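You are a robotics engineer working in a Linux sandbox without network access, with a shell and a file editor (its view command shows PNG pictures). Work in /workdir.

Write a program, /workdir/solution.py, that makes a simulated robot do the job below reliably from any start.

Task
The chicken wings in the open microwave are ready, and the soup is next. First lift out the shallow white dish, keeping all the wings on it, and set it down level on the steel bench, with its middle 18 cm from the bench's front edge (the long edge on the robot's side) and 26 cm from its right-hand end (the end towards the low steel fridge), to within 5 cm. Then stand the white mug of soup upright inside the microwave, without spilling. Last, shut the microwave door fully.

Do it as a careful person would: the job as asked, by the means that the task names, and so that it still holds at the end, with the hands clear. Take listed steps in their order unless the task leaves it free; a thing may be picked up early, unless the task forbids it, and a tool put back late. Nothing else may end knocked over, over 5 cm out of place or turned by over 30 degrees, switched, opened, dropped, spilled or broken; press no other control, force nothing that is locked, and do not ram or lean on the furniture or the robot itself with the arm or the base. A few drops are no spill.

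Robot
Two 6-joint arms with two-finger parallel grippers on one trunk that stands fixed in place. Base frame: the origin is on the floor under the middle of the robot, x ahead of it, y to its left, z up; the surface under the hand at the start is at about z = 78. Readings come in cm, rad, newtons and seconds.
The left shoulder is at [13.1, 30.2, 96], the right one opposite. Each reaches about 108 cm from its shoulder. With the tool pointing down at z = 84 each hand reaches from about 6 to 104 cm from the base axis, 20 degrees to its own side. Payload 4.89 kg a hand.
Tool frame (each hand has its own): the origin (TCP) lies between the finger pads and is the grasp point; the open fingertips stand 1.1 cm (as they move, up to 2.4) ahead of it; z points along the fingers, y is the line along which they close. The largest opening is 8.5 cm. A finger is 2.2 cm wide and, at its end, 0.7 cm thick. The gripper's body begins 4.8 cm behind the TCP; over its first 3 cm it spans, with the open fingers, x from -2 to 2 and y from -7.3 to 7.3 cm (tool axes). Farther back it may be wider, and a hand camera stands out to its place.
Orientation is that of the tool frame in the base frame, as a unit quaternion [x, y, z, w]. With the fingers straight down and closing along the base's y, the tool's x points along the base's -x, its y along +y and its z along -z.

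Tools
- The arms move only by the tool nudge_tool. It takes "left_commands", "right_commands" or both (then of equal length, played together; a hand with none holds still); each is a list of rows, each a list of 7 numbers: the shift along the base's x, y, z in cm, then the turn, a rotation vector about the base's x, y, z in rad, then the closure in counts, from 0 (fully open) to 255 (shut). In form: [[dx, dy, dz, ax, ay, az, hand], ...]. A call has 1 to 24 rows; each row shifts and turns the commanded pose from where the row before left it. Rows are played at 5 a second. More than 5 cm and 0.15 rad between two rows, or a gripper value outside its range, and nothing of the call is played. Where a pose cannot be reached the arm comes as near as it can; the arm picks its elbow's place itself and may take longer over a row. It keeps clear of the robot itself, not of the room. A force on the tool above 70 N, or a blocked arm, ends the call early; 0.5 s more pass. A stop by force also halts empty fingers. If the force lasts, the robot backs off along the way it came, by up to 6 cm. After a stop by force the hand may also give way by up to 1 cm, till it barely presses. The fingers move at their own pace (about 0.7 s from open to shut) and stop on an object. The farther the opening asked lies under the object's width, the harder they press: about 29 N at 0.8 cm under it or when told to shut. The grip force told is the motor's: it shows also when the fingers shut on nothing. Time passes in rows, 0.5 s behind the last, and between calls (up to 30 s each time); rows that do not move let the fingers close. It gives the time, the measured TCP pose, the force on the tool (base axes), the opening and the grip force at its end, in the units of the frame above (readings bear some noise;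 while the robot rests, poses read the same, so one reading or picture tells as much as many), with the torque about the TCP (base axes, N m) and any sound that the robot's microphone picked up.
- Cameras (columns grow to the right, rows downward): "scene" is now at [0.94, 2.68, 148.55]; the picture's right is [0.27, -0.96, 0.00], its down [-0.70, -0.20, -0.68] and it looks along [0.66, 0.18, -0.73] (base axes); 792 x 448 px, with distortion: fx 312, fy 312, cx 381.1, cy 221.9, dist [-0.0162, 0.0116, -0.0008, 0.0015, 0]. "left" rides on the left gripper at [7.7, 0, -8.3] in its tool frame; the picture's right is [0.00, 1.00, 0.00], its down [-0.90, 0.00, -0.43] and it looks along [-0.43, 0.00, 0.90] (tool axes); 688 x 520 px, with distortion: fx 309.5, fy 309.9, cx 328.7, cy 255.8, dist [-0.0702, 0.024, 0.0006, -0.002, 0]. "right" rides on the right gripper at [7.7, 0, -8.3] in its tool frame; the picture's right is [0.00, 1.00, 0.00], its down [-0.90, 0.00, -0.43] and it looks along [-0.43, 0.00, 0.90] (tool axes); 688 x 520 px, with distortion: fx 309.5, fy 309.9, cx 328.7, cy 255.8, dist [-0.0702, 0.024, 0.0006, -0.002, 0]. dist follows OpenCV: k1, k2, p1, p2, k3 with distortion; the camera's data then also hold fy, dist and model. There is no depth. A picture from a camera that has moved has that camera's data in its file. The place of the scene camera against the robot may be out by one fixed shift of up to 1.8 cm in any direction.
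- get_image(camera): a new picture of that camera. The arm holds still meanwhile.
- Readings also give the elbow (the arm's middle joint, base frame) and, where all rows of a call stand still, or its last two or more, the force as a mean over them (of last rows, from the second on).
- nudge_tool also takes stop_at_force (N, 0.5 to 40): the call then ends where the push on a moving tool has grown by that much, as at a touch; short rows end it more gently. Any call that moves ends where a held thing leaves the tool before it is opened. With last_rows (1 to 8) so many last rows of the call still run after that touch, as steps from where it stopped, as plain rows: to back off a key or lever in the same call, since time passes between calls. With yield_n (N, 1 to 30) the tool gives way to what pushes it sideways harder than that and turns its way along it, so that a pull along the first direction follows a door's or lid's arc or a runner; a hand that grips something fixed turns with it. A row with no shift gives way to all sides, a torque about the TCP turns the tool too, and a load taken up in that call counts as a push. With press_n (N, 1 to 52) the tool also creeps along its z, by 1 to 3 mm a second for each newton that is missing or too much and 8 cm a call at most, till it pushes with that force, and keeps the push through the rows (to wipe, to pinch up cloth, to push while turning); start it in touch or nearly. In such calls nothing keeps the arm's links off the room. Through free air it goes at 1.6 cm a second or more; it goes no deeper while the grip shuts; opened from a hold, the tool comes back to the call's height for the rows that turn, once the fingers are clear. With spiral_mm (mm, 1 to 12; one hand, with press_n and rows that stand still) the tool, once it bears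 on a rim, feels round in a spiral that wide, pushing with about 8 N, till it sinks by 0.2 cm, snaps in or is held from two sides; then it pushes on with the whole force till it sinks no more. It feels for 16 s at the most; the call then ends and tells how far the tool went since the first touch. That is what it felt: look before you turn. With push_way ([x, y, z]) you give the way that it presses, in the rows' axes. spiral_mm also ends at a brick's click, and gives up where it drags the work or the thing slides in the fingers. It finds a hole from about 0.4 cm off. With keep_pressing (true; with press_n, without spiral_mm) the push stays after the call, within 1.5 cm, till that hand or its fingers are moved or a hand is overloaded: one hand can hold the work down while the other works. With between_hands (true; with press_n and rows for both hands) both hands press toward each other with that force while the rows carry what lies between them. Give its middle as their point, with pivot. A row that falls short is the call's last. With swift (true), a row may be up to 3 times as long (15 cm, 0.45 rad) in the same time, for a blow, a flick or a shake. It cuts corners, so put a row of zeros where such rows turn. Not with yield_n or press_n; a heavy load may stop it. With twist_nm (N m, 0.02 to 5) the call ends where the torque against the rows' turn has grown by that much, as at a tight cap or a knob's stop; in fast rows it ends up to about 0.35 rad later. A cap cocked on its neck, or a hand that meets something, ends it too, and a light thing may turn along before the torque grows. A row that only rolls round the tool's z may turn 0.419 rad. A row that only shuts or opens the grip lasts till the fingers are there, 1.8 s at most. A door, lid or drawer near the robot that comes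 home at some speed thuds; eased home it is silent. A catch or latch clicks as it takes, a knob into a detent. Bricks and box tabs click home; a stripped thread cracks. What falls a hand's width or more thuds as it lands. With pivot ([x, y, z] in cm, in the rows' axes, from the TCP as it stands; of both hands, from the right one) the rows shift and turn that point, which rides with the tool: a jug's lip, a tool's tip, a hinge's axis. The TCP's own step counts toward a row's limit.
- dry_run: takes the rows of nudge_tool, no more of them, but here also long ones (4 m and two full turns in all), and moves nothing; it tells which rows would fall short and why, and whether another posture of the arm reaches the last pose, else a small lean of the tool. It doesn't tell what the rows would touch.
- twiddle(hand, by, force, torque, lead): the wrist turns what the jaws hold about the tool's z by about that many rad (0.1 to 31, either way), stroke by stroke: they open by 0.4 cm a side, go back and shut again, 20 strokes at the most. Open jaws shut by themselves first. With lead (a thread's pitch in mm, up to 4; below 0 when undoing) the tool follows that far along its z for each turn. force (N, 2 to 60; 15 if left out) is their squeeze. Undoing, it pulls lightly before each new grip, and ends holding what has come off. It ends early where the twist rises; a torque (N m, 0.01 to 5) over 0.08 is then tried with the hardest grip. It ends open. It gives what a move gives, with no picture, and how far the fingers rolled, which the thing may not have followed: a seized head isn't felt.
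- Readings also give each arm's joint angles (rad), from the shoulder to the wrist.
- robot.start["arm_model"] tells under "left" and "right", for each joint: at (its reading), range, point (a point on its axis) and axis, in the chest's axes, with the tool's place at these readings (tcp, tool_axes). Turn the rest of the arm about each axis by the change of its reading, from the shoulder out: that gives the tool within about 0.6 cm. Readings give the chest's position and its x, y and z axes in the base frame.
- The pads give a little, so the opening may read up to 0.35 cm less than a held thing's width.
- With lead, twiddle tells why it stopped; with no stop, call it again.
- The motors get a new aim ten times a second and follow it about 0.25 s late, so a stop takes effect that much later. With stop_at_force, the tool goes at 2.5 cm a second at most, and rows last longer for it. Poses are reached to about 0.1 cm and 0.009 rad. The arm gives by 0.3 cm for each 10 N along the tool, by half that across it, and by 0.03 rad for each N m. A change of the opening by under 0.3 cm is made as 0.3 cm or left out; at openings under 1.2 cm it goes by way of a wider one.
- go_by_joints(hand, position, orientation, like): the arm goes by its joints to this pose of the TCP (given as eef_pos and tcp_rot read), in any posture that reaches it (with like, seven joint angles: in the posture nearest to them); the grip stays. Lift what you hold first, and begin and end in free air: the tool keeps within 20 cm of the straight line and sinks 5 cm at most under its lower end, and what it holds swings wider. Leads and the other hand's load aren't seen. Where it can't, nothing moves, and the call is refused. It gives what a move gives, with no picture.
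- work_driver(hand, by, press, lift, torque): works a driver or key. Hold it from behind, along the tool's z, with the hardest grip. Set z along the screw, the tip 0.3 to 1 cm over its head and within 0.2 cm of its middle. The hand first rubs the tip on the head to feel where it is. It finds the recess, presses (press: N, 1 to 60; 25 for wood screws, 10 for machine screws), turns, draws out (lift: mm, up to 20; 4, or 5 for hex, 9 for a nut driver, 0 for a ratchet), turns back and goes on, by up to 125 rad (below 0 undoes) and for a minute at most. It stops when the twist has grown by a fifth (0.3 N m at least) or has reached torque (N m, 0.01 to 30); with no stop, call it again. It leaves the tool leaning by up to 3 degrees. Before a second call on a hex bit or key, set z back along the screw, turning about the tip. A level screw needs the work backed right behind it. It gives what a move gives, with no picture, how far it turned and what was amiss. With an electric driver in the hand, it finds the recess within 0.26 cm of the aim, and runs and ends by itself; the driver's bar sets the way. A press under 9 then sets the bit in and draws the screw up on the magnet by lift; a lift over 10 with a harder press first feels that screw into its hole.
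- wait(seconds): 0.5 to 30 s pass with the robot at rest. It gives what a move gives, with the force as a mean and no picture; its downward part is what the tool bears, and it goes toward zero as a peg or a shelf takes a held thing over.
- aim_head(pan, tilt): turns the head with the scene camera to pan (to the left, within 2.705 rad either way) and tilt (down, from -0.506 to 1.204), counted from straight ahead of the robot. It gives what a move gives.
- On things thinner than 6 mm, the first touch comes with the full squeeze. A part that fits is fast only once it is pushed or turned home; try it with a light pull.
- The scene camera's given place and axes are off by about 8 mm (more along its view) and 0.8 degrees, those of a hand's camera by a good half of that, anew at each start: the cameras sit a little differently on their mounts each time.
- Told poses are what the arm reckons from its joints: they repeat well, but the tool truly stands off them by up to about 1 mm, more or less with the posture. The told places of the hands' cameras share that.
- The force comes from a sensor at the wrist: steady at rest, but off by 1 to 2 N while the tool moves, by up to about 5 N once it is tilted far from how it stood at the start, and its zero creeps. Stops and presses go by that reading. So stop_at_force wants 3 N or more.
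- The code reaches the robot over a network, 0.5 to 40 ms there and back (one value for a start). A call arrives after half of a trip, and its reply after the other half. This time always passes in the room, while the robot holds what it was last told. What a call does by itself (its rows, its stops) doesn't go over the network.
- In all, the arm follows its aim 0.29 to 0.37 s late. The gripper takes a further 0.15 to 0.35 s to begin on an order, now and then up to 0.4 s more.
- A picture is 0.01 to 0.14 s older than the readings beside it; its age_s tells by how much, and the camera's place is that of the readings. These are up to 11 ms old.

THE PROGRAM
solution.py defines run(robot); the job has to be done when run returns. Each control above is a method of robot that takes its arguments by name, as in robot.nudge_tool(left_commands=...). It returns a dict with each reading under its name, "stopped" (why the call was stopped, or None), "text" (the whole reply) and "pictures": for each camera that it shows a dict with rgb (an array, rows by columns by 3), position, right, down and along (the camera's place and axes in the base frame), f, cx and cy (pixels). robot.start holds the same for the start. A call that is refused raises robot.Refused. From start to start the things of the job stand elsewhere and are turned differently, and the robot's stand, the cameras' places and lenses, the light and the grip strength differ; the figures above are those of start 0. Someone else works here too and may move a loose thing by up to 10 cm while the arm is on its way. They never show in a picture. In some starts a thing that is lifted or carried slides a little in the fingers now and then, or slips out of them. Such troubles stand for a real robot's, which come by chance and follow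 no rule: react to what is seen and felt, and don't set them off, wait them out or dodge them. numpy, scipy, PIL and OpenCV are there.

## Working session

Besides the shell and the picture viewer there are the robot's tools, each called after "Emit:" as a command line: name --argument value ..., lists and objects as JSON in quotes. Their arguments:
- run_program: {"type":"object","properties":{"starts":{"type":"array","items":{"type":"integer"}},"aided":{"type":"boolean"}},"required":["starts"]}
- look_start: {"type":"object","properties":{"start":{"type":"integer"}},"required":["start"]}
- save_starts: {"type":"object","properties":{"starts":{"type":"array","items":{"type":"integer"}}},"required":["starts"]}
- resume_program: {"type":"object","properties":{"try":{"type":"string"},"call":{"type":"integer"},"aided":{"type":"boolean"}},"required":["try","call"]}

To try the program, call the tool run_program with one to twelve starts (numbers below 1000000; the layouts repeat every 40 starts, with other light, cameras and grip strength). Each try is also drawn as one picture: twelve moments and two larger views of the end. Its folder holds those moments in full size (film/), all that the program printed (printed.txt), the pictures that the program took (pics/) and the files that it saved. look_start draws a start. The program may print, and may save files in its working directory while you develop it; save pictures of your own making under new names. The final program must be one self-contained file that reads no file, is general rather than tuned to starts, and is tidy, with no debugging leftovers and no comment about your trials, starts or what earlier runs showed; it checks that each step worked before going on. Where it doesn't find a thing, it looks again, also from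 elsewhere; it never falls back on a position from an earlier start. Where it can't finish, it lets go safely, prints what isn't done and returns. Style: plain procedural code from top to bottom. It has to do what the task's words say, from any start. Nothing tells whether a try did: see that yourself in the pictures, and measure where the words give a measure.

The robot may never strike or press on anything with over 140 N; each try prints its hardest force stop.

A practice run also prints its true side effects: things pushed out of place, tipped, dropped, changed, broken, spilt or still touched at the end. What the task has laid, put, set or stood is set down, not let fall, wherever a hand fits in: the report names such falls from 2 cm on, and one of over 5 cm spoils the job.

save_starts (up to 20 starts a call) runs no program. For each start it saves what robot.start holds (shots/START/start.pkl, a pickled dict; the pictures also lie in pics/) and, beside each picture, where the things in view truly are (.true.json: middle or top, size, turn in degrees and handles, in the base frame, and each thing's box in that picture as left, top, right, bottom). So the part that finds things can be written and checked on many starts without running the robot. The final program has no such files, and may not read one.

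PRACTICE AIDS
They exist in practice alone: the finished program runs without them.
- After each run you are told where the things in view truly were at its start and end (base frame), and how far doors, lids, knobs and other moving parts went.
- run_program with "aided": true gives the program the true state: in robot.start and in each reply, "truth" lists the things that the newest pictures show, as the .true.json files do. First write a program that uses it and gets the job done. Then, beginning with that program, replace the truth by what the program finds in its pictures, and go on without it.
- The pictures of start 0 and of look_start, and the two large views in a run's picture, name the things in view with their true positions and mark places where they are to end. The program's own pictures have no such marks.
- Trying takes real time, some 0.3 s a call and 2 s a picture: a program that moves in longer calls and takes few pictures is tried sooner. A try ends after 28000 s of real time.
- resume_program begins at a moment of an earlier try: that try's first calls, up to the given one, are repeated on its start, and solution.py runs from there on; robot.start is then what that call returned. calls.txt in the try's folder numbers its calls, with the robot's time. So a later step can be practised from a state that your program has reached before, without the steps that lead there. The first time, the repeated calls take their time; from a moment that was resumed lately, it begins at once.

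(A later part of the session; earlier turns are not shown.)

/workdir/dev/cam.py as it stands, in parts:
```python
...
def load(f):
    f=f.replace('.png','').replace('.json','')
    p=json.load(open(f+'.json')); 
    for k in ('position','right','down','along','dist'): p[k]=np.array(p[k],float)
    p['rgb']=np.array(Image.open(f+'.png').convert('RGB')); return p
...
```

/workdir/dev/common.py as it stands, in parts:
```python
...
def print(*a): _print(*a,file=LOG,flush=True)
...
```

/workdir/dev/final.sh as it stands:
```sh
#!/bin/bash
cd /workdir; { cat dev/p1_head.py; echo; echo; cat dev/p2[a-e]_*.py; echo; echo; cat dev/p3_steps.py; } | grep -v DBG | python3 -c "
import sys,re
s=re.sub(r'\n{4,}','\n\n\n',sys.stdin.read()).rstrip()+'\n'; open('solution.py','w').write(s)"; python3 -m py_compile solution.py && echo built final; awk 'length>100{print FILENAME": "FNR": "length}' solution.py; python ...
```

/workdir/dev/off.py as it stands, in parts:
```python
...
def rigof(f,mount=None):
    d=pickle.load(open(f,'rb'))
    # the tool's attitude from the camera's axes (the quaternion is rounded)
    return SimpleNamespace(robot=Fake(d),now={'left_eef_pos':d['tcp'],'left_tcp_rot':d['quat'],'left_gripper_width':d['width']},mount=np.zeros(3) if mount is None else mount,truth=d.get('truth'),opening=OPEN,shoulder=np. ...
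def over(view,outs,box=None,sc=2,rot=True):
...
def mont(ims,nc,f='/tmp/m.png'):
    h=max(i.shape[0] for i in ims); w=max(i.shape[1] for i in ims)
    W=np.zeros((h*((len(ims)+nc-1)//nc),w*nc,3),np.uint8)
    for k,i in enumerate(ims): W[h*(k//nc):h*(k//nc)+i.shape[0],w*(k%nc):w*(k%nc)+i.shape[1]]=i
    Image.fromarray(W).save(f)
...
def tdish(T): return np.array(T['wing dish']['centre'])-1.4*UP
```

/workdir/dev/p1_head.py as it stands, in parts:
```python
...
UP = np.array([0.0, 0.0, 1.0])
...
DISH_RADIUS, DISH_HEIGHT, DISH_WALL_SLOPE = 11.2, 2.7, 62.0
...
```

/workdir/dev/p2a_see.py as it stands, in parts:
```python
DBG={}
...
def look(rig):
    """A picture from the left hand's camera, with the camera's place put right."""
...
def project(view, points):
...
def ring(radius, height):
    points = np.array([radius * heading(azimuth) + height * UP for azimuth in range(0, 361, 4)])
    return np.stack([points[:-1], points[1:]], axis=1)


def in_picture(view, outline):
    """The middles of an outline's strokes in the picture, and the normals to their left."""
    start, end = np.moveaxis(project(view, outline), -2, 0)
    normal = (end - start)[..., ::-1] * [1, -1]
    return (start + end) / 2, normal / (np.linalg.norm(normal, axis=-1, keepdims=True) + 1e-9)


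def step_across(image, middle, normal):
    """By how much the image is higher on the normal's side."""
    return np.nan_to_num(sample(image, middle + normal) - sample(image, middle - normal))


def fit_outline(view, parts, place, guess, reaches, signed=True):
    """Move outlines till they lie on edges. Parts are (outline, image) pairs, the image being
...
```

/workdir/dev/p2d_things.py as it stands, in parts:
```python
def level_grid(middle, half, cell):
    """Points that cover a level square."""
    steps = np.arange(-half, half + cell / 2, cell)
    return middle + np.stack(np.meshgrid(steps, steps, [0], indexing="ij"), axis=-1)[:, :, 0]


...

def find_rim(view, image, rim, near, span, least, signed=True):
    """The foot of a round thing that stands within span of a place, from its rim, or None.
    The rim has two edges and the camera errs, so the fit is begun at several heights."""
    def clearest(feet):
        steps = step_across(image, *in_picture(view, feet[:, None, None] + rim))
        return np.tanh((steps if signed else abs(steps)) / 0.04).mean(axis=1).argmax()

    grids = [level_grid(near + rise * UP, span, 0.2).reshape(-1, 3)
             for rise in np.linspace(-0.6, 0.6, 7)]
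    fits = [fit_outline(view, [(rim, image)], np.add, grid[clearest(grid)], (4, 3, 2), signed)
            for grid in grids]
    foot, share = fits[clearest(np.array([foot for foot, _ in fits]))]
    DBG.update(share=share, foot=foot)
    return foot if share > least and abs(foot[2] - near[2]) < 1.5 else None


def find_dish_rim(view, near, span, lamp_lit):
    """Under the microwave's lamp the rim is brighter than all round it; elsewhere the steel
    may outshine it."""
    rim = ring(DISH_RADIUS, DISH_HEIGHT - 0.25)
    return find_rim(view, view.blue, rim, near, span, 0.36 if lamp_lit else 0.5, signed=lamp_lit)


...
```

```bash
cd /workdir; cat > /tmp/t.py <<'EOF'
exec(open('/workdir/dev/off.py').read())
f='/workdir/runs/019_start105/10_dish_on_bench.pkl'
ims=[]
rim=ring(DISH_RADIUS, DISH_HEIGHT - 0.25)
d=pickle.load(open(f,'rb')); rig=rigof(f,d['mount']); view=v=look(rig)
t=tdish(rig.truth); image=v.blue
for rise in np.linspace(-0.9, 0.9, 10):
    grid = level_grid(t + rise * UP, 4, 0.2).reshape(-1, 3)
    vt=lambda g: np.tanh(abs(step_across(image, *in_picture(view, g[:, None, None] + rim))) / 0.04).mean(axis=1)
    votes=vt(grid); guess = grid[votes.argmax()]
    foot,share=fit_outline(view, [(rim, image)], np.add, guess, (4, 3, 2), False)
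    print(round(rise,1),guess-t,round(votes.max(),2),foot-t,round(share,2),vt(foot[None]))
c=project(v,t+2*UP)
ims.append(over(v,[(t+rim,(0,255,0))],box=(c[0]-160,c[1]-160,c[0]+160,c[1]+160),sc=2.5,rot=False))
mont(ims,1)
EOF
python3 /tmp/t.py
```

```text
-0.9 [ 0.8  0.  -0.9] 0.89 [ 0.82  0.12 -1.34] 0.64 [0.91]
-0.7 [ 0.8  0.  -0.7] 0.89 [ 0.82  0.11 -1.33] 0.63 [0.91]
-0.5 [ 0.4 -0.2 -0.5] 0.89 [ 0.38 -0.1  -0.36] 0.93 [0.9]
-0.3 [ 0.4 -0.2 -0.3] 0.9 [ 0.38 -0.1  -0.35] 0.93 [0.9]
-0.1 [ 0.4 -0.2 -0.1] 0.9 [ 0.38 -0.1  -0.36] 0.93 [0.9]
0.1 [ 0.4 -0.2  0.1] 0.85 [ 0.38 -0.1  -0.35] 0.93 [0.9]
0.3 [0.4 0.  0.3] 0.68 [ 0.38 -0.1  -0.35] 0.92 [0.9]
0.5 [ 0.6 -0.2  0.5] 0.62 [ 0.38 -0.1  -0.35] 0.92 [0.9]
0.7 [ 0.6 -0.2  0.7] 0.59 [ 0.38 -0.1  -0.36] 0.9 [0.9]
0.9 [0.6 0.  0.9] 0.57 [ 0.38 -0.1  -0.36] 0.9 [0.9]
```

View /tmp/m.png

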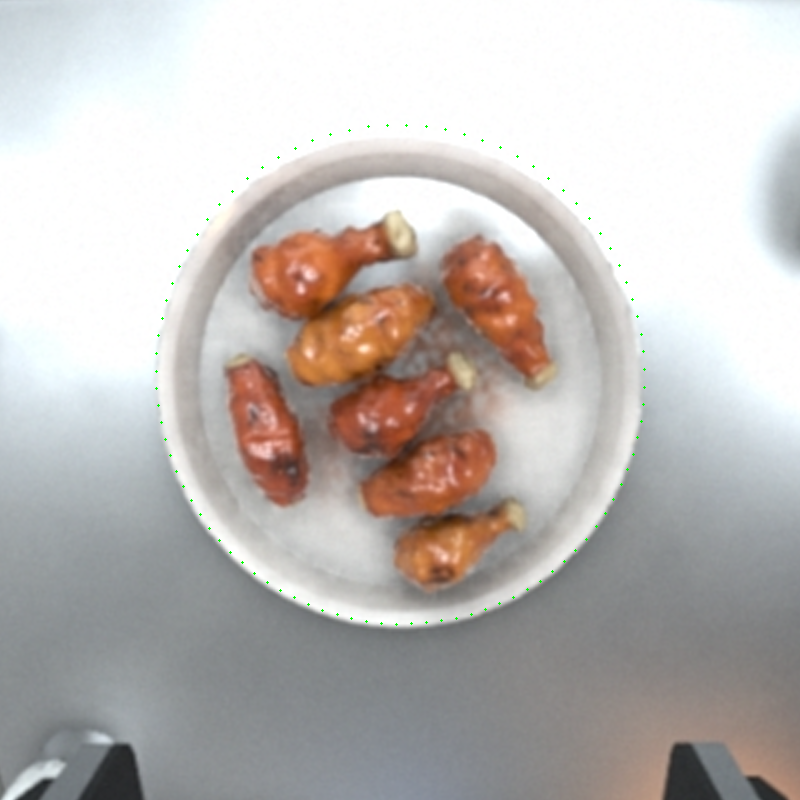

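```bash
cd /workdir; python3 - <<'EOF'
s=open('dev/p2d_things.py').read()
old=s[s.index('def find_rim('):s.index('def find_dish_rim')]
new='''def find_rim(view, image, rim, near, span, least, signed=True):
    """The foot of a round thing that stands within span of a place, from its rim, or None.
    The rim has two edges and the camera errs, so the fit is begun at several heights."""
    def votes(feet):
        steps = step_across(image, *in_picture(view, feet[..., None, None, :] + rim))
        return np.tanh((steps if signed else abs(steps)) / 0.04).mean(axis=-1)

    grids = [level_grid(near + rise * UP, span, 0.2).reshape(-1, 3)
             for rise in np.linspace(-0.6, 0.6, 7)]
    fits = [fit_outline(view, [(rim, image)], np.add, grid[votes(grid).argmax()], (4, 3, 2), signed)
            for grid in grids]
    foot, share = max(fits, key=lambda fit: votes(fit[0]) * fit[1])
    DBG.update(share=share, foot=foot)
    return foot if share > least and abs(foot[2] - near[2]) < 1.5 else None


'''
open('dev/p2d_things.py','w').write(s.replace(old,new))
EOF
python3 dev/reg_rim.py | grep -v '^old\| old '; dev/final.sh
```

```text
dish_in_microwave   new     76 mean [-0.04 -0.17  0.02] max [0.22 0.44 0.55] share 0.57 1.0 t 0.33
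dish_on_bench       new     42 mean [ 0.1   0.03 -0.15] max [0.44 0.51 0.36] share 0.62 0.97 t 0.31
drag_dish_out       new     38 mean [-0.04 -0.19  0.07] max [0.19 0.36 0.41] share 0.51 0.86 t 0.09
drag_dish_out       off1.5  57 mean [0.82 0.63 0.  ] max [1. 1. 0.] share 0.12 0.86 t 0.0
drag_dish_out       off2.5  57 mean [0.26 0.18 0.  ] max [1. 1. 0.] share 0.0 0.86 t 0.0
drag_dish_out       off4    57 mean [0. 0. 0.] max [0. 0. 0.] share 0.0 0.29 t 0.0
drag_dish_out       off7    57 mean [0. 0. 0.] max [0. 0. 0.] share 0.1 0.3 t 0.0
look_at_mug_from_a  new     96 mean [ 0.07 -0.03  0.13] max [0.32 0.27 0.32] share 0.94 1.0 t 0.31
mug                 new     82 mean [ 0.07 -0.14  0.2 ] max [0.53 0.75 0.74] share 0.89 1.0 t 0.3
mug_upright_in_mic  new     38 mean [ 0.01 -0.07 -0.17] max [0.31 0.31 0.46] share 0.92 1.0 t 0.32
put_mug_in          new     40 mean [0.06 0.05 0.06] max [0.17 0.22 0.18] share 0.98 1.0 t 0.31
take_dish_out       new     38 mean [0.1  0.31 0.1 ] max [0.54 0.64 0.65] share 0.7 0.87 t 0.09
take_dish_out       off1.5  57 mean [0.89 0.61 0.  ] max [1. 1. 0.] share 0.39 0.87 t 0.0
take_dish_out       off2.5  57 mean [0.28 0.19 0.  ] max [1. 1. 0.] share 0.27 0.83 t 0.0
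take_dish_out       off4    57 mean [0. 0. 0.] max [0. 0. 0.] share 0.29 0.5 t 0.0
take_dish_out       off7    57 mean [0. 0. 0.] max [0. 0. 0.] share 0.29 0.48 t 0.0
built final
python3.13: No module named pyflakes
```

Emit:
run_program --starts '[240,206,207,208,209,210,211,212]'

```text
start 240: the program ran to its end; ended at 232 s after 93 calls; force stops 0; side effects: none; picture: runs/031_start240/film.png
truly, at the start (base frame, cm): wing dish middle [111.3, 36.4, 96.7], turned -90.0 degrees; prep bench top [59.5, 48.0, 78.0], turned -90.0 degrees; mug middle [39.5, 30.9, 82.7], turned 42.0 degrees; microwave door middle [75.4, 57.3, 108.2], turned to 85.0 degrees (shut 0.0, open 105.0)
truly, at the end (base frame, cm): wing dish middle [42.0, 10.1, 79.4], turned -83.0 degrees; prep bench top [59.5, 48.0, 78.0], turned -90.0 degrees; mug middle [110.2, 37.0, 100.1], turned 17.0 degrees; microwave door middle [96.9, 37.3, 108.2], turned to 0.0 degrees (shut 0.0, open 105.0); defrost key middle [96.0, 12.8, 114.8], slid to -0.0 (shut 0.0, open 0.2); half power key middle [96.0, 12.8, 112.8], slid to -0.0 (shut 0.0, open 0.2); number one key middle [96.0, 10.5, 114.1], slid to -0.0 (shut 0.0, open 0.2); medium power key middle [96.0, 12.8, 110.7], slid to -0.0 (shut 0.0, open 0.2); full power key middle [96.0, 12.8, 108.7], slid to -0.0 (shut 0.0, open 0.2); number two key middle [96.0, 8.3, 114.1], slid to -0.0 (shut 0.0, open 0.2); number three key middle [96.0, 10.5, 110.6], slid to -0.0 (shut 0.0, open 0.2); number four key middle [96.0, 8.3, 110.6], slid to -0.0 (shut 0.0, open 0.2); time key middle [96.0, 12.8, 105.9], slid to -0.0 (shut 0.0, open 0.2); number five key middle [96.0, 10.5, 107.1], slid to -0.0 (shut 0.0, open 0.2); number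 six key middle [96.0, 8.3, 107.1], slid to -0.0 (shut 0.0, open 0.2); stop key middle [96.0, 12.8, 103.1], slid to -0.0 (shut 0.0, open 0.2)
truly, parts that move: microwave door turns from 0 (shut) to 105 (open) degrees: 85 at the start, -0 to 85 on the way, 0 at the end; defrost key slides from 0 (shut) to 2 (open) mm: -0 at the start, -0 to -0 on the way, -0 at the end; half power key slides from 0 (shut) to 2 (open) mm: -0 at the start, -0 to -0 on the way, -0 at the end; medium power key slides from 0 (shut) to 2 (open) mm: -0 at the start, -0 to -0 on the way, -0 at the end; full power key slides from 0 (shut) to 2 (open) mm: -0 at the start, -0 to -0 on the way, -0 at the end; number one key slides from 0 (shut) to 2 (open) mm: -0 at the start, -0 to -0 on the way, -0 at the end; time key slides from 0 (shut) to 2 (open) mm: -0 at the start, -0 to -0 on the way, -0 at the end; number three key slides from 0 (shut) to 2 (open) mm: -0 at the start, -0 to -0 on the way, -0 at the end
Done: the dish is on the bench, the mug is in the microwave, the door is shut.

start 206: the program ran to its end; ended at 233 s after 93 calls; force stops 0; side effects: none; picture: runs/031_start206/film.png
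truly, at the start (base frame, cm): wing dish middle [111.2, 31.4, 96.7], turned -90.0 degrees; prep bench top [59.5, 43.0, 78.0], turned -90.0 degrees; mug middle [30.4, 34.0, 82.7], turned -125.0 degrees; microwave door middle [75.4, 52.3, 108.2], turned to 85.0 degrees (shut 0.0, open 105.0); dial middle [64.0, -15.0, 82.8], turned to 0.0 degrees (shut 0.0, open 355.0)
truly, at the end (base frame, cm): wing dish middle [42.2, 4.8, 79.4], turned -89.0 degrees; prep bench top [59.5, 43.0, 78.0], turned -90.0 degrees; mug middle [110.1, 32.2, 100.1], turned 18.0 degrees; microwave door middle [96.9, 32.4, 108.2], turned to 0.0 degrees (shut 0.0, open 105.0); defrost key middle [96.0, 7.8, 114.8], slid to -0.0 (shut 0.0, open 0.2); half power key middle [96.0, 7.8, 112.8], slid to -0.0 (shut 0.0, open 0.2); number one key middle [96.0, 5.5, 114.1], slid to -0.0 (shut 0.0, open 0.2); medium power key middle [96.0, 7.8, 110.7], slid to -0.0 (shut 0.0, open 0.2); full power key middle [96.0, 7.8, 108.7], slid to -0.0 (shut 0.0, open 0.2); number two key middle [96.0, 3.3, 114.1], slid to -0.0 (shut 0.0, open 0.2); number three key middle [96.0, 5.5, 110.6], slid to -0.0 (shut 0.0, open 0.2); number four key middle [96.0, 3.3, 110.6], slid to -0.0 (shut 0.0, open 0.2); time key middle [96.0, 7.8, 105.9], slid to -0.0 (shut 0.0, open 0.2); number five key middle [96.0, 5.5, 107.1], slid to -0.0 (shut 0.0, open 0.2); number six key middle [96.0, 3.3, 107.1], slid to -0.0 (shut 0.0, open 0.2); stop key middle [96.0, 7.8, 103.1], slid to -0.0 (shut 0.0, open 0.2)
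truly, parts that move: microwave door turns from 0 (shut) to 105 (open) degrees: 85 at the start, -0 to 85 on the way, 0 at the end; dial turns from 0 (shut) to 355 (open) degrees: 0 at the start, 0 to 0 on the way, 0 at the end; defrost key slides from 0 (shut) to 2 (open) mm: -0 at the start, -0 to -0 on the way, -0 at the end; half power key slides from 0 (shut) to 2 (open) mm: -0 at the start, -0 to -0 on the way, -0 at the end; medium power key slides from 0 (shut) to 2 (open) mm: -0 at the start, -0 to -0 on the way, -0 at the end; full power key slides from 0 (shut) to 2 (open) mm: -0 at the start, -0 to -0 on the way, -0 at the end; number one key slides from 0 (shut) to 2 (open) mm: -0 at the start, -0 to -0 on the way, -0 at the end; time key slides from 0 (shut) to 2 (open) mm: -0 at the start, -0 to -0 on the way, -0 at the end
Done: the dish is on the bench, the mug is in the microwave, the door is shut.

start 207: the program ran to its end; ended at 234 s after 92 calls; force stops 0; side effects: none; picture: runs/031_start207/film.png
truly, at the start (base frame, cm): wing dish middle [111.3, 31.4, 96.7], turned -90.0 degrees; prep bench top [59.5, 43.0, 78.0], turned -90.0 degrees; mug middle [48.9, 24.9, 82.7], turned -157.0 degrees; microwave top [118.9, 33.8, 95.3], turned -90.0 degrees; microwave door middle [75.4, 52.3, 108.2], turned to 85.0 degrees (shut 0.0, open 105.0)
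truly, at the end (base frame, cm): wing dish middle [43.3, 4.2, 79.4], turned -88.0 degrees; prep bench top [59.5, 43.0, 78.0], turned -90.0 degrees; mug middle [110.2, 31.5, 100.1], turned 17.0 degrees; microwave door middle [96.9, 32.3, 108.2], turned to 0.0 degrees (shut 0.0, open 105.0); defrost key middle [96.0, 7.8, 114.8], slid to -0.0 (shut 0.0, open 0.2); half power key middle [96.0, 7.8, 112.8], slid to -0.0 (shut 0.0, open 0.2); number one key middle [96.0, 5.5, 114.1], slid to -0.0 (shut 0.0, open 0.2); medium power key middle [96.0, 7.8, 110.7], slid to -0.0 (shut 0.0, open 0.2); number two key middle [96.0, 3.3, 114.1], slid to -0.0 (shut 0.0, open 0.2); full power key middle [96.0, 7.8, 108.7], slid to -0.0 (shut 0.0, open 0.2); number three key middle [96.0, 5.5, 110.6], slid to -0.0 (shut 0.0, open 0.2); number four key middle [96.0, 3.3, 110.6], slid to -0.0 (shut 0.0, open 0.2); time key middle [96.0, 7.8, 105.9], slid to -0.0 (shut 0.0, open 0.2); number five key middle [96.0, 5.5, 107.1], slid to -0.0 (shut 0.0, open 0.2); number six key middle [96.0, 3.3, 107.1], slid to -0.0 (shut 0.0, open 0.2); stop key middle [96.0, 7.8, 103.1], slid to -0.0 (shut 0.0, open 0.2)
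truly, parts that move: microwave door turns from 0 (shut) to 105 (open) degrees: 85 at the start, -0 to 85 on the way, 0 at the end; defrost key slides from 0 (shut) to 2 (open) mm: -0 at the start, -0 to -0 on the way, -0 at the end; half power key slides from 0 (shut) to 2 (open) mm: -0 at the start, -0 to -0 on the way, -0 at the end; medium power key slides from 0 (shut) to 2 (open) mm: -0 at the start, -0 to -0 on the way, -0 at the end; full power key slides from 0 (shut) to 2 (open) mm: -0 at the start, -0 to -0 on the way, -0 at the end; number one key slides from 0 (shut) to 2 (open) mm: -0 at the start, -0 to -0 on the way, -0 at the end; time key slides from 0 (shut) to 2 (open) mm: -0 at the start, -0 to -0 on the way, -0 at the end; number three key slides from 0 (shut) to 2 (open) mm: -0 at the start, -0 to -0 on the way, -0 at the end
Done: the dish is on the bench, the mug is in the microwave, the door is shut.

start 208: the program ran to its end; ended at 234 s after 92 calls; force stops 0; side effects: none; picture: runs/031_start208/film.png
truly, at the start (base frame, cm): wing dish middle [111.3, 31.4, 96.7], turned -90.0 degrees; prep bench top [59.5, 43.0, 78.0], turned -90.0 degrees; mug middle [38.7, 28.6, 82.7], turned -108.0 degrees; microwave door middle [75.4, 52.3, 108.2], turned to 85.0 degrees (shut 0.0, open 105.0)
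truly, at the end (base frame, cm): wing dish middle [43.6, 4.8, 79.4], turned -88.0 degrees; prep bench top [59.5, 43.0, 78.0], turned -90.0 degrees; mug middle [110.1, 32.0, 100.1], turned 17.0 degrees; microwave door middle [96.9, 32.3, 108.2], turned to 0.0 degrees (shut 0.0, open 105.0); defrost key middle [96.0, 7.8, 114.8], slid to -0.0 (shut 0.0, open 0.2); half power key middle [96.0, 7.8, 112.8], slid to -0.0 (shut 0.0, open 0.2); number one key middle [96.0, 5.5, 114.1], slid to -0.0 (shut 0.0, open 0.2); medium power key middle [96.0, 7.8, 110.7], slid to -0.0 (shut 0.0, open 0.2); full power key middle [96.0, 7.8, 108.7], slid to -0.0 (shut 0.0, open 0.2); number two key middle [96.0, 3.3, 114.1], slid to -0.0 (shut 0.0, open 0.2); number three key middle [96.0, 5.5, 110.6], slid to -0.0 (shut 0.0, open 0.2); number four key middle [96.0, 3.3, 110.6], slid to -0.0 (shut 0.0, open 0.2); time key middle [96.0, 7.8, 105.9], slid to -0.0 (shut 0.0, open 0.2); number five key middle [96.0, 5.5, 107.1], slid to -0.0 (shut 0.0, open 0.2); number six key middle [96.0, 3.3, 107.1], slid to -0.0 (shut 0.0, open 0.2); stop key middle [96.0, 7.8, 103.1], slid to -0.0 (shut 0.0, open 0.2)
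truly, parts that move: microwave door turns from 0 (shut) to 105 (open) degrees: 85 at the start, -0 to 85 on the way, 0 at the end; defrost key slides from 0 (shut) to 2 (open) mm: -0 at the start, -0 to -0 on the way, -0 at the end; half power key slides from 0 (shut) to 2 (open) mm: -0 at the start, -0 to -0 on the way, -0 at the end; medium power key slides from 0 (shut) to 2 (open) mm: -0 at the start, -0 to -0 on the way, -0 at the end; full power key slides from 0 (shut) to 2 (open) mm: -0 at the start, -0 to -0 on the way, -0 at the end; number one key slides from 0 (shut) to 2 (open) mm: -0 at the start, -0 to -0 on the way, -0 at the end; time key slides from 0 (shut) to 2 (open) mm: -0 at the start, -0 to -0 on the way, -0 at the end; number three key slides from 0 (shut) to 2 (open) mm: -0 at the start, -0 to -0 on the way, -0 at the end
Done: the dish is on the bench, the mug is in the microwave, the door is shut.

start 209: the program ran to its end; ended at 234 s after 93 calls; force stops 0; side effects: none; picture: runs/031_start209/film.png
truly, at the start (base frame, cm): wing dish middle [111.3, 31.4, 96.7], turned -90.0 degrees; prep bench top [59.5, 43.0, 78.0], turned -90.0 degrees; mug middle [40.5, 30.9, 82.7], turned 64.0 degrees; microwave top [118.9, 33.8, 95.3], turned -90.0 degrees; microwave door middle [75.4, 52.3, 108.2], turned to 85.0 degrees (shut 0.0, open 105.0)
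truly, at the end (base frame, cm): wing dish middle [42.3, 4.7, 79.4], turned -89.0 degrees; prep bench top [59.5, 43.0, 78.0], turned -90.0 degrees; mug middle [110.1, 31.9, 100.1], turned 16.0 degrees; microwave door middle [96.9, 32.3, 108.2], turned to 0.0 degrees (shut 0.0, open 105.0); defrost key middle [96.0, 7.8, 114.8], slid to -0.0 (shut 0.0, open 0.2); half power key middle [96.0, 7.8, 112.8], slid to -0.0 (shut 0.0, open 0.2); number one key middle [96.0, 5.5, 114.1], slid to -0.0 (shut 0.0, open 0.2); medium power key middle [96.0, 7.8, 110.7], slid to -0.0 (shut 0.0, open 0.2); number two key middle [96.0, 3.3, 114.1], slid to -0.0 (shut 0.0, open 0.2); full power key middle [96.0, 7.8, 108.7], slid to -0.0 (shut 0.0, open 0.2); number three key middle [96.0, 5.5, 110.6], slid to -0.0 (shut 0.0, open 0.2); number four key middle [96.0, 3.3, 110.6], slid to -0.0 (shut 0.0, open 0.2); time key middle [96.0, 7.8, 105.9], slid to -0.0 (shut 0.0, open 0.2); number five key middle [96.0, 5.5, 107.1], slid to -0.0 (shut 0.0, open 0.2); number six key middle [96.0, 3.3, 107.1], slid to -0.0 (shut 0.0, open 0.2); stop key middle [96.0, 7.8, 103.1], slid to -0.0 (shut 0.0, open 0.2)
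truly, parts that move: microwave door turns from 0 (shut) to 105 (open) degrees: 85 at the start, -0 to 85 on the way, 0 at the end; defrost key slides from 0 (shut) to 2 (open) mm: -0 at the start, -0 to -0 on the way, -0 at the end; half power key slides from 0 (shut) to 2 (open) mm: -0 at the start, -0 to -0 on the way, -0 at the end; medium power key slides from 0 (shut) to 2 (open) mm: -0 at the start, -0 to -0 on the way, -0 at the end; full power key slides from 0 (shut) to 2 (open) mm: -0 at the start, -0 to -0 on the way, -0 at the end; number one key slides from 0 (shut) to 2 (open) mm: -0 at the start, -0 to -0 on the way, -0 at the end; time key slides from 0 (shut) to 2 (open) mm: -0 at the start, -0 to -0 on the way, -0 at the end; number three key slides from 0 (shut) to 2 (open) mm: -0 at the start, -0 to -0 on the way, -0 at the end
Done: the dish is on the bench, the mug is in the microwave, the door is shut.

start 210: the program ran to its end; ended at 239 s after 94 calls; force stops 0; side effects: none; picture: runs/031_start210/film.png
truly, at the start (base frame, cm): wing dish middle [111.3, 41.4, 96.7], turned -90.0 degrees; prep bench top [59.5, 53.0, 78.0], turned -90.0 degrees; mug middle [32.7, 47.0, 82.7], turned 169.0 degrees; microwave door middle [75.4, 62.3, 108.2], turned to 85.0 degrees (shut 0.0, open 105.0)
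truly, at the end (base frame, cm): wing dish middle [42.3, 14.9, 79.4], turned -80.0 degrees; prep bench top [59.5, 53.0, 78.0], turned -90.0 degrees; mug middle [110.1, 42.1, 100.1], turned 17.0 degrees; microwave door middle [96.9, 42.3, 108.2], turned to 0.0 degrees (shut 0.0, open 105.0); defrost key middle [96.0, 17.8, 114.8], slid to -0.0 (shut 0.0, open 0.2); half power key middle [96.0, 17.8, 112.8], slid to -0.0 (shut 0.0, open 0.2); number one key middle [96.0, 15.5, 114.1], slid to -0.0 (shut 0.0, open 0.2); medium power key middle [96.0, 17.8, 110.7], slid to -0.0 (shut 0.0, open 0.2); full power key middle [96.0, 17.8, 108.7], slid to -0.0 (shut 0.0, open 0.2); number two key middle [96.0, 13.3, 114.1], slid to -0.0 (shut 0.0, open 0.2); number three key middle [96.0, 15.5, 110.6], slid to -0.0 (shut 0.0, open 0.2); number four key middle [96.0, 13.3, 110.6], slid to -0.0 (shut 0.0, open 0.2); time key middle [96.0, 17.8, 105.9], slid to -0.0 (shut 0.0, open 0.2); number five key middle [96.0, 15.5, 107.1], slid to -0.0 (shut 0.0, open 0.2); number six key middle [96.0, 13.3, 107.1], slid to -0.0 (shut 0.0, open 0.2); stop key middle [96.0, 17.8, 103.1], slid to -0.0 (shut 0.0, open 0.2)
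truly, parts that move: microwave door turns from 0 (shut) to 105 (open) degrees: 85 at the start, -0 to 85 on the way, 0 at the end; defrost key slides from 0 (shut) to 2 (open) mm: -0 at the start, -0 to -0 on the way, -0 at the end; half power key slides from 0 (shut) to 2 (open) mm: -0 at the start, -0 to -0 on the way, -0 at the end; medium power key slides from 0 (shut) to 2 (open) mm: -0 at the start, -0 to -0 on the way, -0 at the end; full power key slides from 0 (shut) to 2 (open) mm: -0 at the start, -0 to -0 on the way, -0 at the end; time key slides from 0 (shut) to 2 (open) mm: -0 at the start, -0 to -0 on the way, -0 at the end; stop key slides from 0 (shut) to 2 (open) mm: -0 at the start, -0 to -0 on the way, -0 at the end; number one key slides from 0 (shut) to 2 (open) mm: -0 at the start, -0 to -0 on the way, -0 at the end
Done: the dish is on the bench, the mug is in the microwave, the door is shut.

start 211: the program ran to its end; ended at 228 s after 91 calls; force stops 0; side effects: none; picture: runs/031_start211/film.png
truly, at the start (base frame, cm): wing dish middle [111.3, 31.4, 96.7], turned -90.0 degrees; prep bench top [59.5, 43.0, 78.0], turned -90.0 degrees; mug middle [54.8, 24.0, 82.7], turned 1.0 degrees; microwave door middle [75.4, 52.3, 108.2], turned to 85.0 degrees (shut 0.0, open 105.0)
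truly, at the end (base frame, cm): wing dish middle [43.9, 4.8, 79.4], turned -88.0 degrees; prep bench top [59.5, 43.0, 78.0], turned -90.0 degrees; mug middle [110.1, 31.8, 100.1], turned 17.0 degrees; microwave door middle [96.9, 32.3, 108.2], turned to 0.0 degrees (shut 0.0, open 105.0); defrost key middle [96.0, 7.8, 114.8], slid to -0.0 (shut 0.0, open 0.2); half power key middle [96.0, 7.8, 112.8], slid to -0.0 (shut 0.0, open 0.2); number one key middle [96.0, 5.5, 114.1], slid to -0.0 (shut 0.0, open 0.2); medium power key middle [96.0, 7.8, 110.7], slid to -0.0 (shut 0.0, open 0.2); number two key middle [96.0, 3.3, 114.1], slid to -0.0 (shut 0.0, open 0.2); full power key middle [96.0, 7.8, 108.7], slid to -0.0 (shut 0.0, open 0.2); number three key middle [96.0, 5.5, 110.6], slid to -0.0 (shut 0.0, open 0.2); number four key middle [96.0, 3.3, 110.6], slid to -0.0 (shut 0.0, open 0.2); time key middle [96.0, 7.8, 105.9], slid to -0.0 (shut 0.0, open 0.2); number five key middle [96.0, 5.5, 107.1], slid to -0.0 (shut 0.0, open 0.2); number six key middle [96.0, 3.3, 107.1], slid to -0.0 (shut 0.0, open 0.2); stop key middle [96.0, 7.8, 103.1], slid to -0.0 (shut 0.0, open 0.2)
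truly, parts that move: microwave door turns from 0 (shut) to 105 (open) degrees: 85 at the start, -0 to 85 on the way, 0 at the end; defrost key slides from 0 (shut) to 2 (open) mm: -0 at the start, -0 to -0 on the way, -0 at the end; half power key slides from 0 (shut) to 2 (open) mm: -0 at the start, -0 to -0 on the way, -0 at the end; medium power key slides from 0 (shut) to 2 (open) mm: -0 at the start, -0 to -0 on the way, -0 at the end; full power key slides from 0 (shut) to 2 (open) mm: -0 at the start, -0 to -0 on the way, -0 at the end; number one key slides from 0 (shut) to 2 (open) mm: -0 at the start, -0 to -0 on the way, -0 at the end; time key slides from 0 (shut) to 2 (open) mm: -0 at the start, -0 to -0 on the way, -0 at the end; number three key slides from 0 (shut) to 2 (open) mm: -0 at the start, -0 to -0 on the way, -0 at the end
Done: the dish is on the bench, the mug is in the microwave, the door is shut.

start 212: the program ran to its end; ended at 230 s after 93 calls; force stops 0; side effects: none; picture: runs/031_start212/film.png
truly, at the start (base frame, cm): wing dish middle [111.3, 31.4, 96.7], turned -90.0 degrees; prep bench top [59.5, 43.0, 78.0], turned -90.0 degrees; mug middle [57.3, 24.8, 82.7], turned -79.0 degrees; microwave door middle [75.4, 52.3, 108.2], turned to 85.0 degrees (shut 0.0, open 105.0)
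truly, at the end (base frame, cm): wing dish middle [43.7, 4.5, 79.4], turned -88.0 degrees; prep bench top [59.5, 43.0, 78.0], turned -90.0 degrees; mug middle [109.9, 31.8, 100.1], turned 16.0 degrees; microwave door middle [96.9, 32.3, 108.2], turned to 0.0 degrees (shut 0.0, open 105.0); defrost key middle [96.0, 7.8, 114.8], slid to -0.0 (shut 0.0, open 0.2); half power key middle [96.0, 7.8, 112.8], slid to -0.0 (shut 0.0, open 0.2); number one key middle [96.0, 5.5, 114.1], slid to -0.0 (shut 0.0, open 0.2); medium power key middle [96.0, 7.8, 110.7], slid to -0.0 (shut 0.0, open 0.2); number two key middle [96.0, 3.3, 114.1], slid to -0.0 (shut 0.0, open 0.2); full power key middle [96.0, 7.8, 108.7], slid to -0.0 (shut 0.0, open 0.2); number three key middle [96.0, 5.5, 110.6], slid to -0.0 (shut 0.0, open 0.2); number four key middle [96.0, 3.3, 110.6], slid to -0.0 (shut 0.0, open 0.2); time key middle [96.0, 7.8, 105.9], slid to -0.0 (shut 0.0, open 0.2); number five key middle [96.0, 5.5, 107.1], slid to -0.0 (shut 0.0, open 0.2); number six key middle [96.0, 3.3, 107.1], slid to -0.0 (shut 0.0, open 0.2); stop key middle [96.0, 7.8, 103.1], slid to -0.0 (shut 0.0, open 0.2)
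truly, parts that move: microwave door turns from 0 (shut) to 105 (open) degrees: 85 at the start, -0 to 85 on the way, 0 at the end; defrost key slides from 0 (shut) to 2 (open) mm: -0 at the start, -0 to -0 on the way, -0 at the end; half power key slides from 0 (shut) to 2 (open) mm: -0 at the start, -0 to -0 on the way, -0 at the end; medium power key slides from 0 (shut) to 2 (open) mm: -0 at the start, -0 to -0 on the way, -0 at the end; full power key slides from 0 (shut) to 2 (open) mm: -0 at the start, -0 to -0 on the way, -0 at the end; number one key slides from 0 (shut) to 2 (open) mm: -0 at the start, -0 to -0 on the way, -0 at the end; time key slides from 0 (shut) to 2 (open) mm: -0 at the start, -0 to -0 on the way, -0 at the end; number three key slides from 0 (shut) to 2 (open) mm: -0 at the start, -0 to -0 on the way, -0 at the end
Done: the dish is on the bench, the mug is in the microwave, the door is shut.
```

```bash
cd /workdir; cat > dev/check.py <<'EOF'
# for each run: the picture of the dish on the bench and of the mug in the microwave
import sys,glob,json,numpy as np
from PIL import Image,ImageDraw
T=[]
for r in sys.argv[1:]:
    js=sorted(glob.glob(r+'/pics/*_left.json')); D=[(j,json.load(open(j))) for j in js]
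    cav=[j for j,d in D if 82<d['position'][0]<92 and d['along'][2]<-.5]
    bench=[j for j,d in D if 36<d['position'][0]<38 and 115<d['position'][2]<117.5]
    a=Image.open(bench[-1][:-4]+'png').crop((189,90,469,370)).resize((230,230)); b=Image.open(cav[-1][:-4]+'png').crop((270,50,550,330)).resize((230,230))
    t=Image.new('RGB',(230,460)); t.paste(a,(0,0)); t.paste(b,(0,230)); ImageDraw.Draw(t).text((3,3),r.split('start')[-1],fill=(255,0,0)); T.append(t)
m=Image.new('RGB',(230*len(T),460))
for k,t in enumerate(T): m.paste(t,(230*k,0))
m.save('/tmp/m.png')
EOF
python3 dev/check.py runs/031_*
```

```text
Traceback (most recent call last):
  File "/workdir/dev/check.py", line 9, in <module>
    a=Image.open(bench[-1][:-4]+'png').crop((189,90,469,370)).resize((230,230)); b=Image.open(cav[-1][:-4]+'png').crop((270,50,550,330)).resize((230,230))
                 ~~~~~^^^^
IndexError: list index out of range
```

View /tmp/m.png

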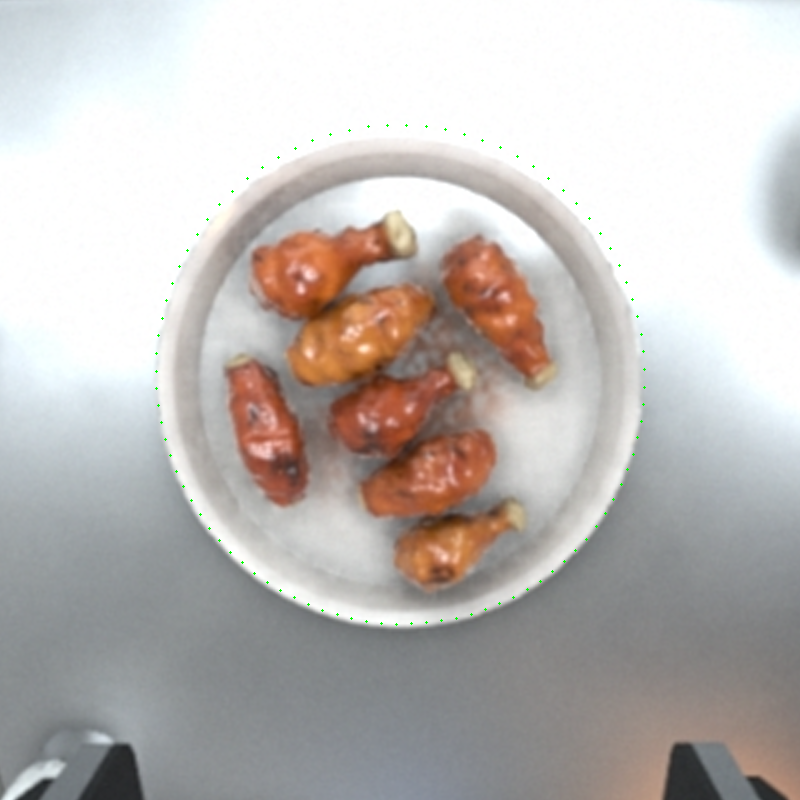

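```bash
cd /workdir; python3 - <<'EOF'
import glob,json
for j in sorted(glob.glob('runs/031_start206/pics/*_left.json')):
    d=json.load(open(j)); print(j[-13:-10],d['position'],round(d['along'][2],2),end=' | ')
EOF
sed -i "s/36<d\['position'\]\[0\]<38 and 115/35<d['position'][0]<39 and 115/; s/if 82<d\['position'\]\[0\]<92/if 78<d['position'][0]<92/" dev/check.py; python3 dev/check.py runs/031_*
```

```text
000 [34.61, 36.84, 136.58] -0.9 | 004 [44.37, 25.37, 109.14] 0.23 | 006 [47.25, 18.36, 108.4] 0.23 | 008 [47.22, 18.37, 108.42] 0.23 | 011 [28.84, 15.08, 126.49] -0.9 | 014 [81.08, 34.86, 117.46] -0.8 | 016 [92.46, 35.31, 109.87] -0.8 | 027 [28.88, 14.99, 126.45] -0.9 | 030 [81.09, 34.85, 117.51] -0.8 | 040 [75.12, 16.86, 109.01] -0.0 | 067 [35.61, 5.26, 116.24] -0.91 | 070 [51.53, 22.08, 117.97] -0.82 | 072 [28.9, 15.0, 126.56] -0.9 | 074 [30.79, 36.86, 112.09] -0.9 | 077 [35.61, 41.73, 102.36] -0.9 | 094 [61.53, 20.99, 100.2] -0.57 | 109 [81.07, 34.83, 117.48] -0.8 | 112 [42.93, 22.91, 112.28] -0.05 | 
```

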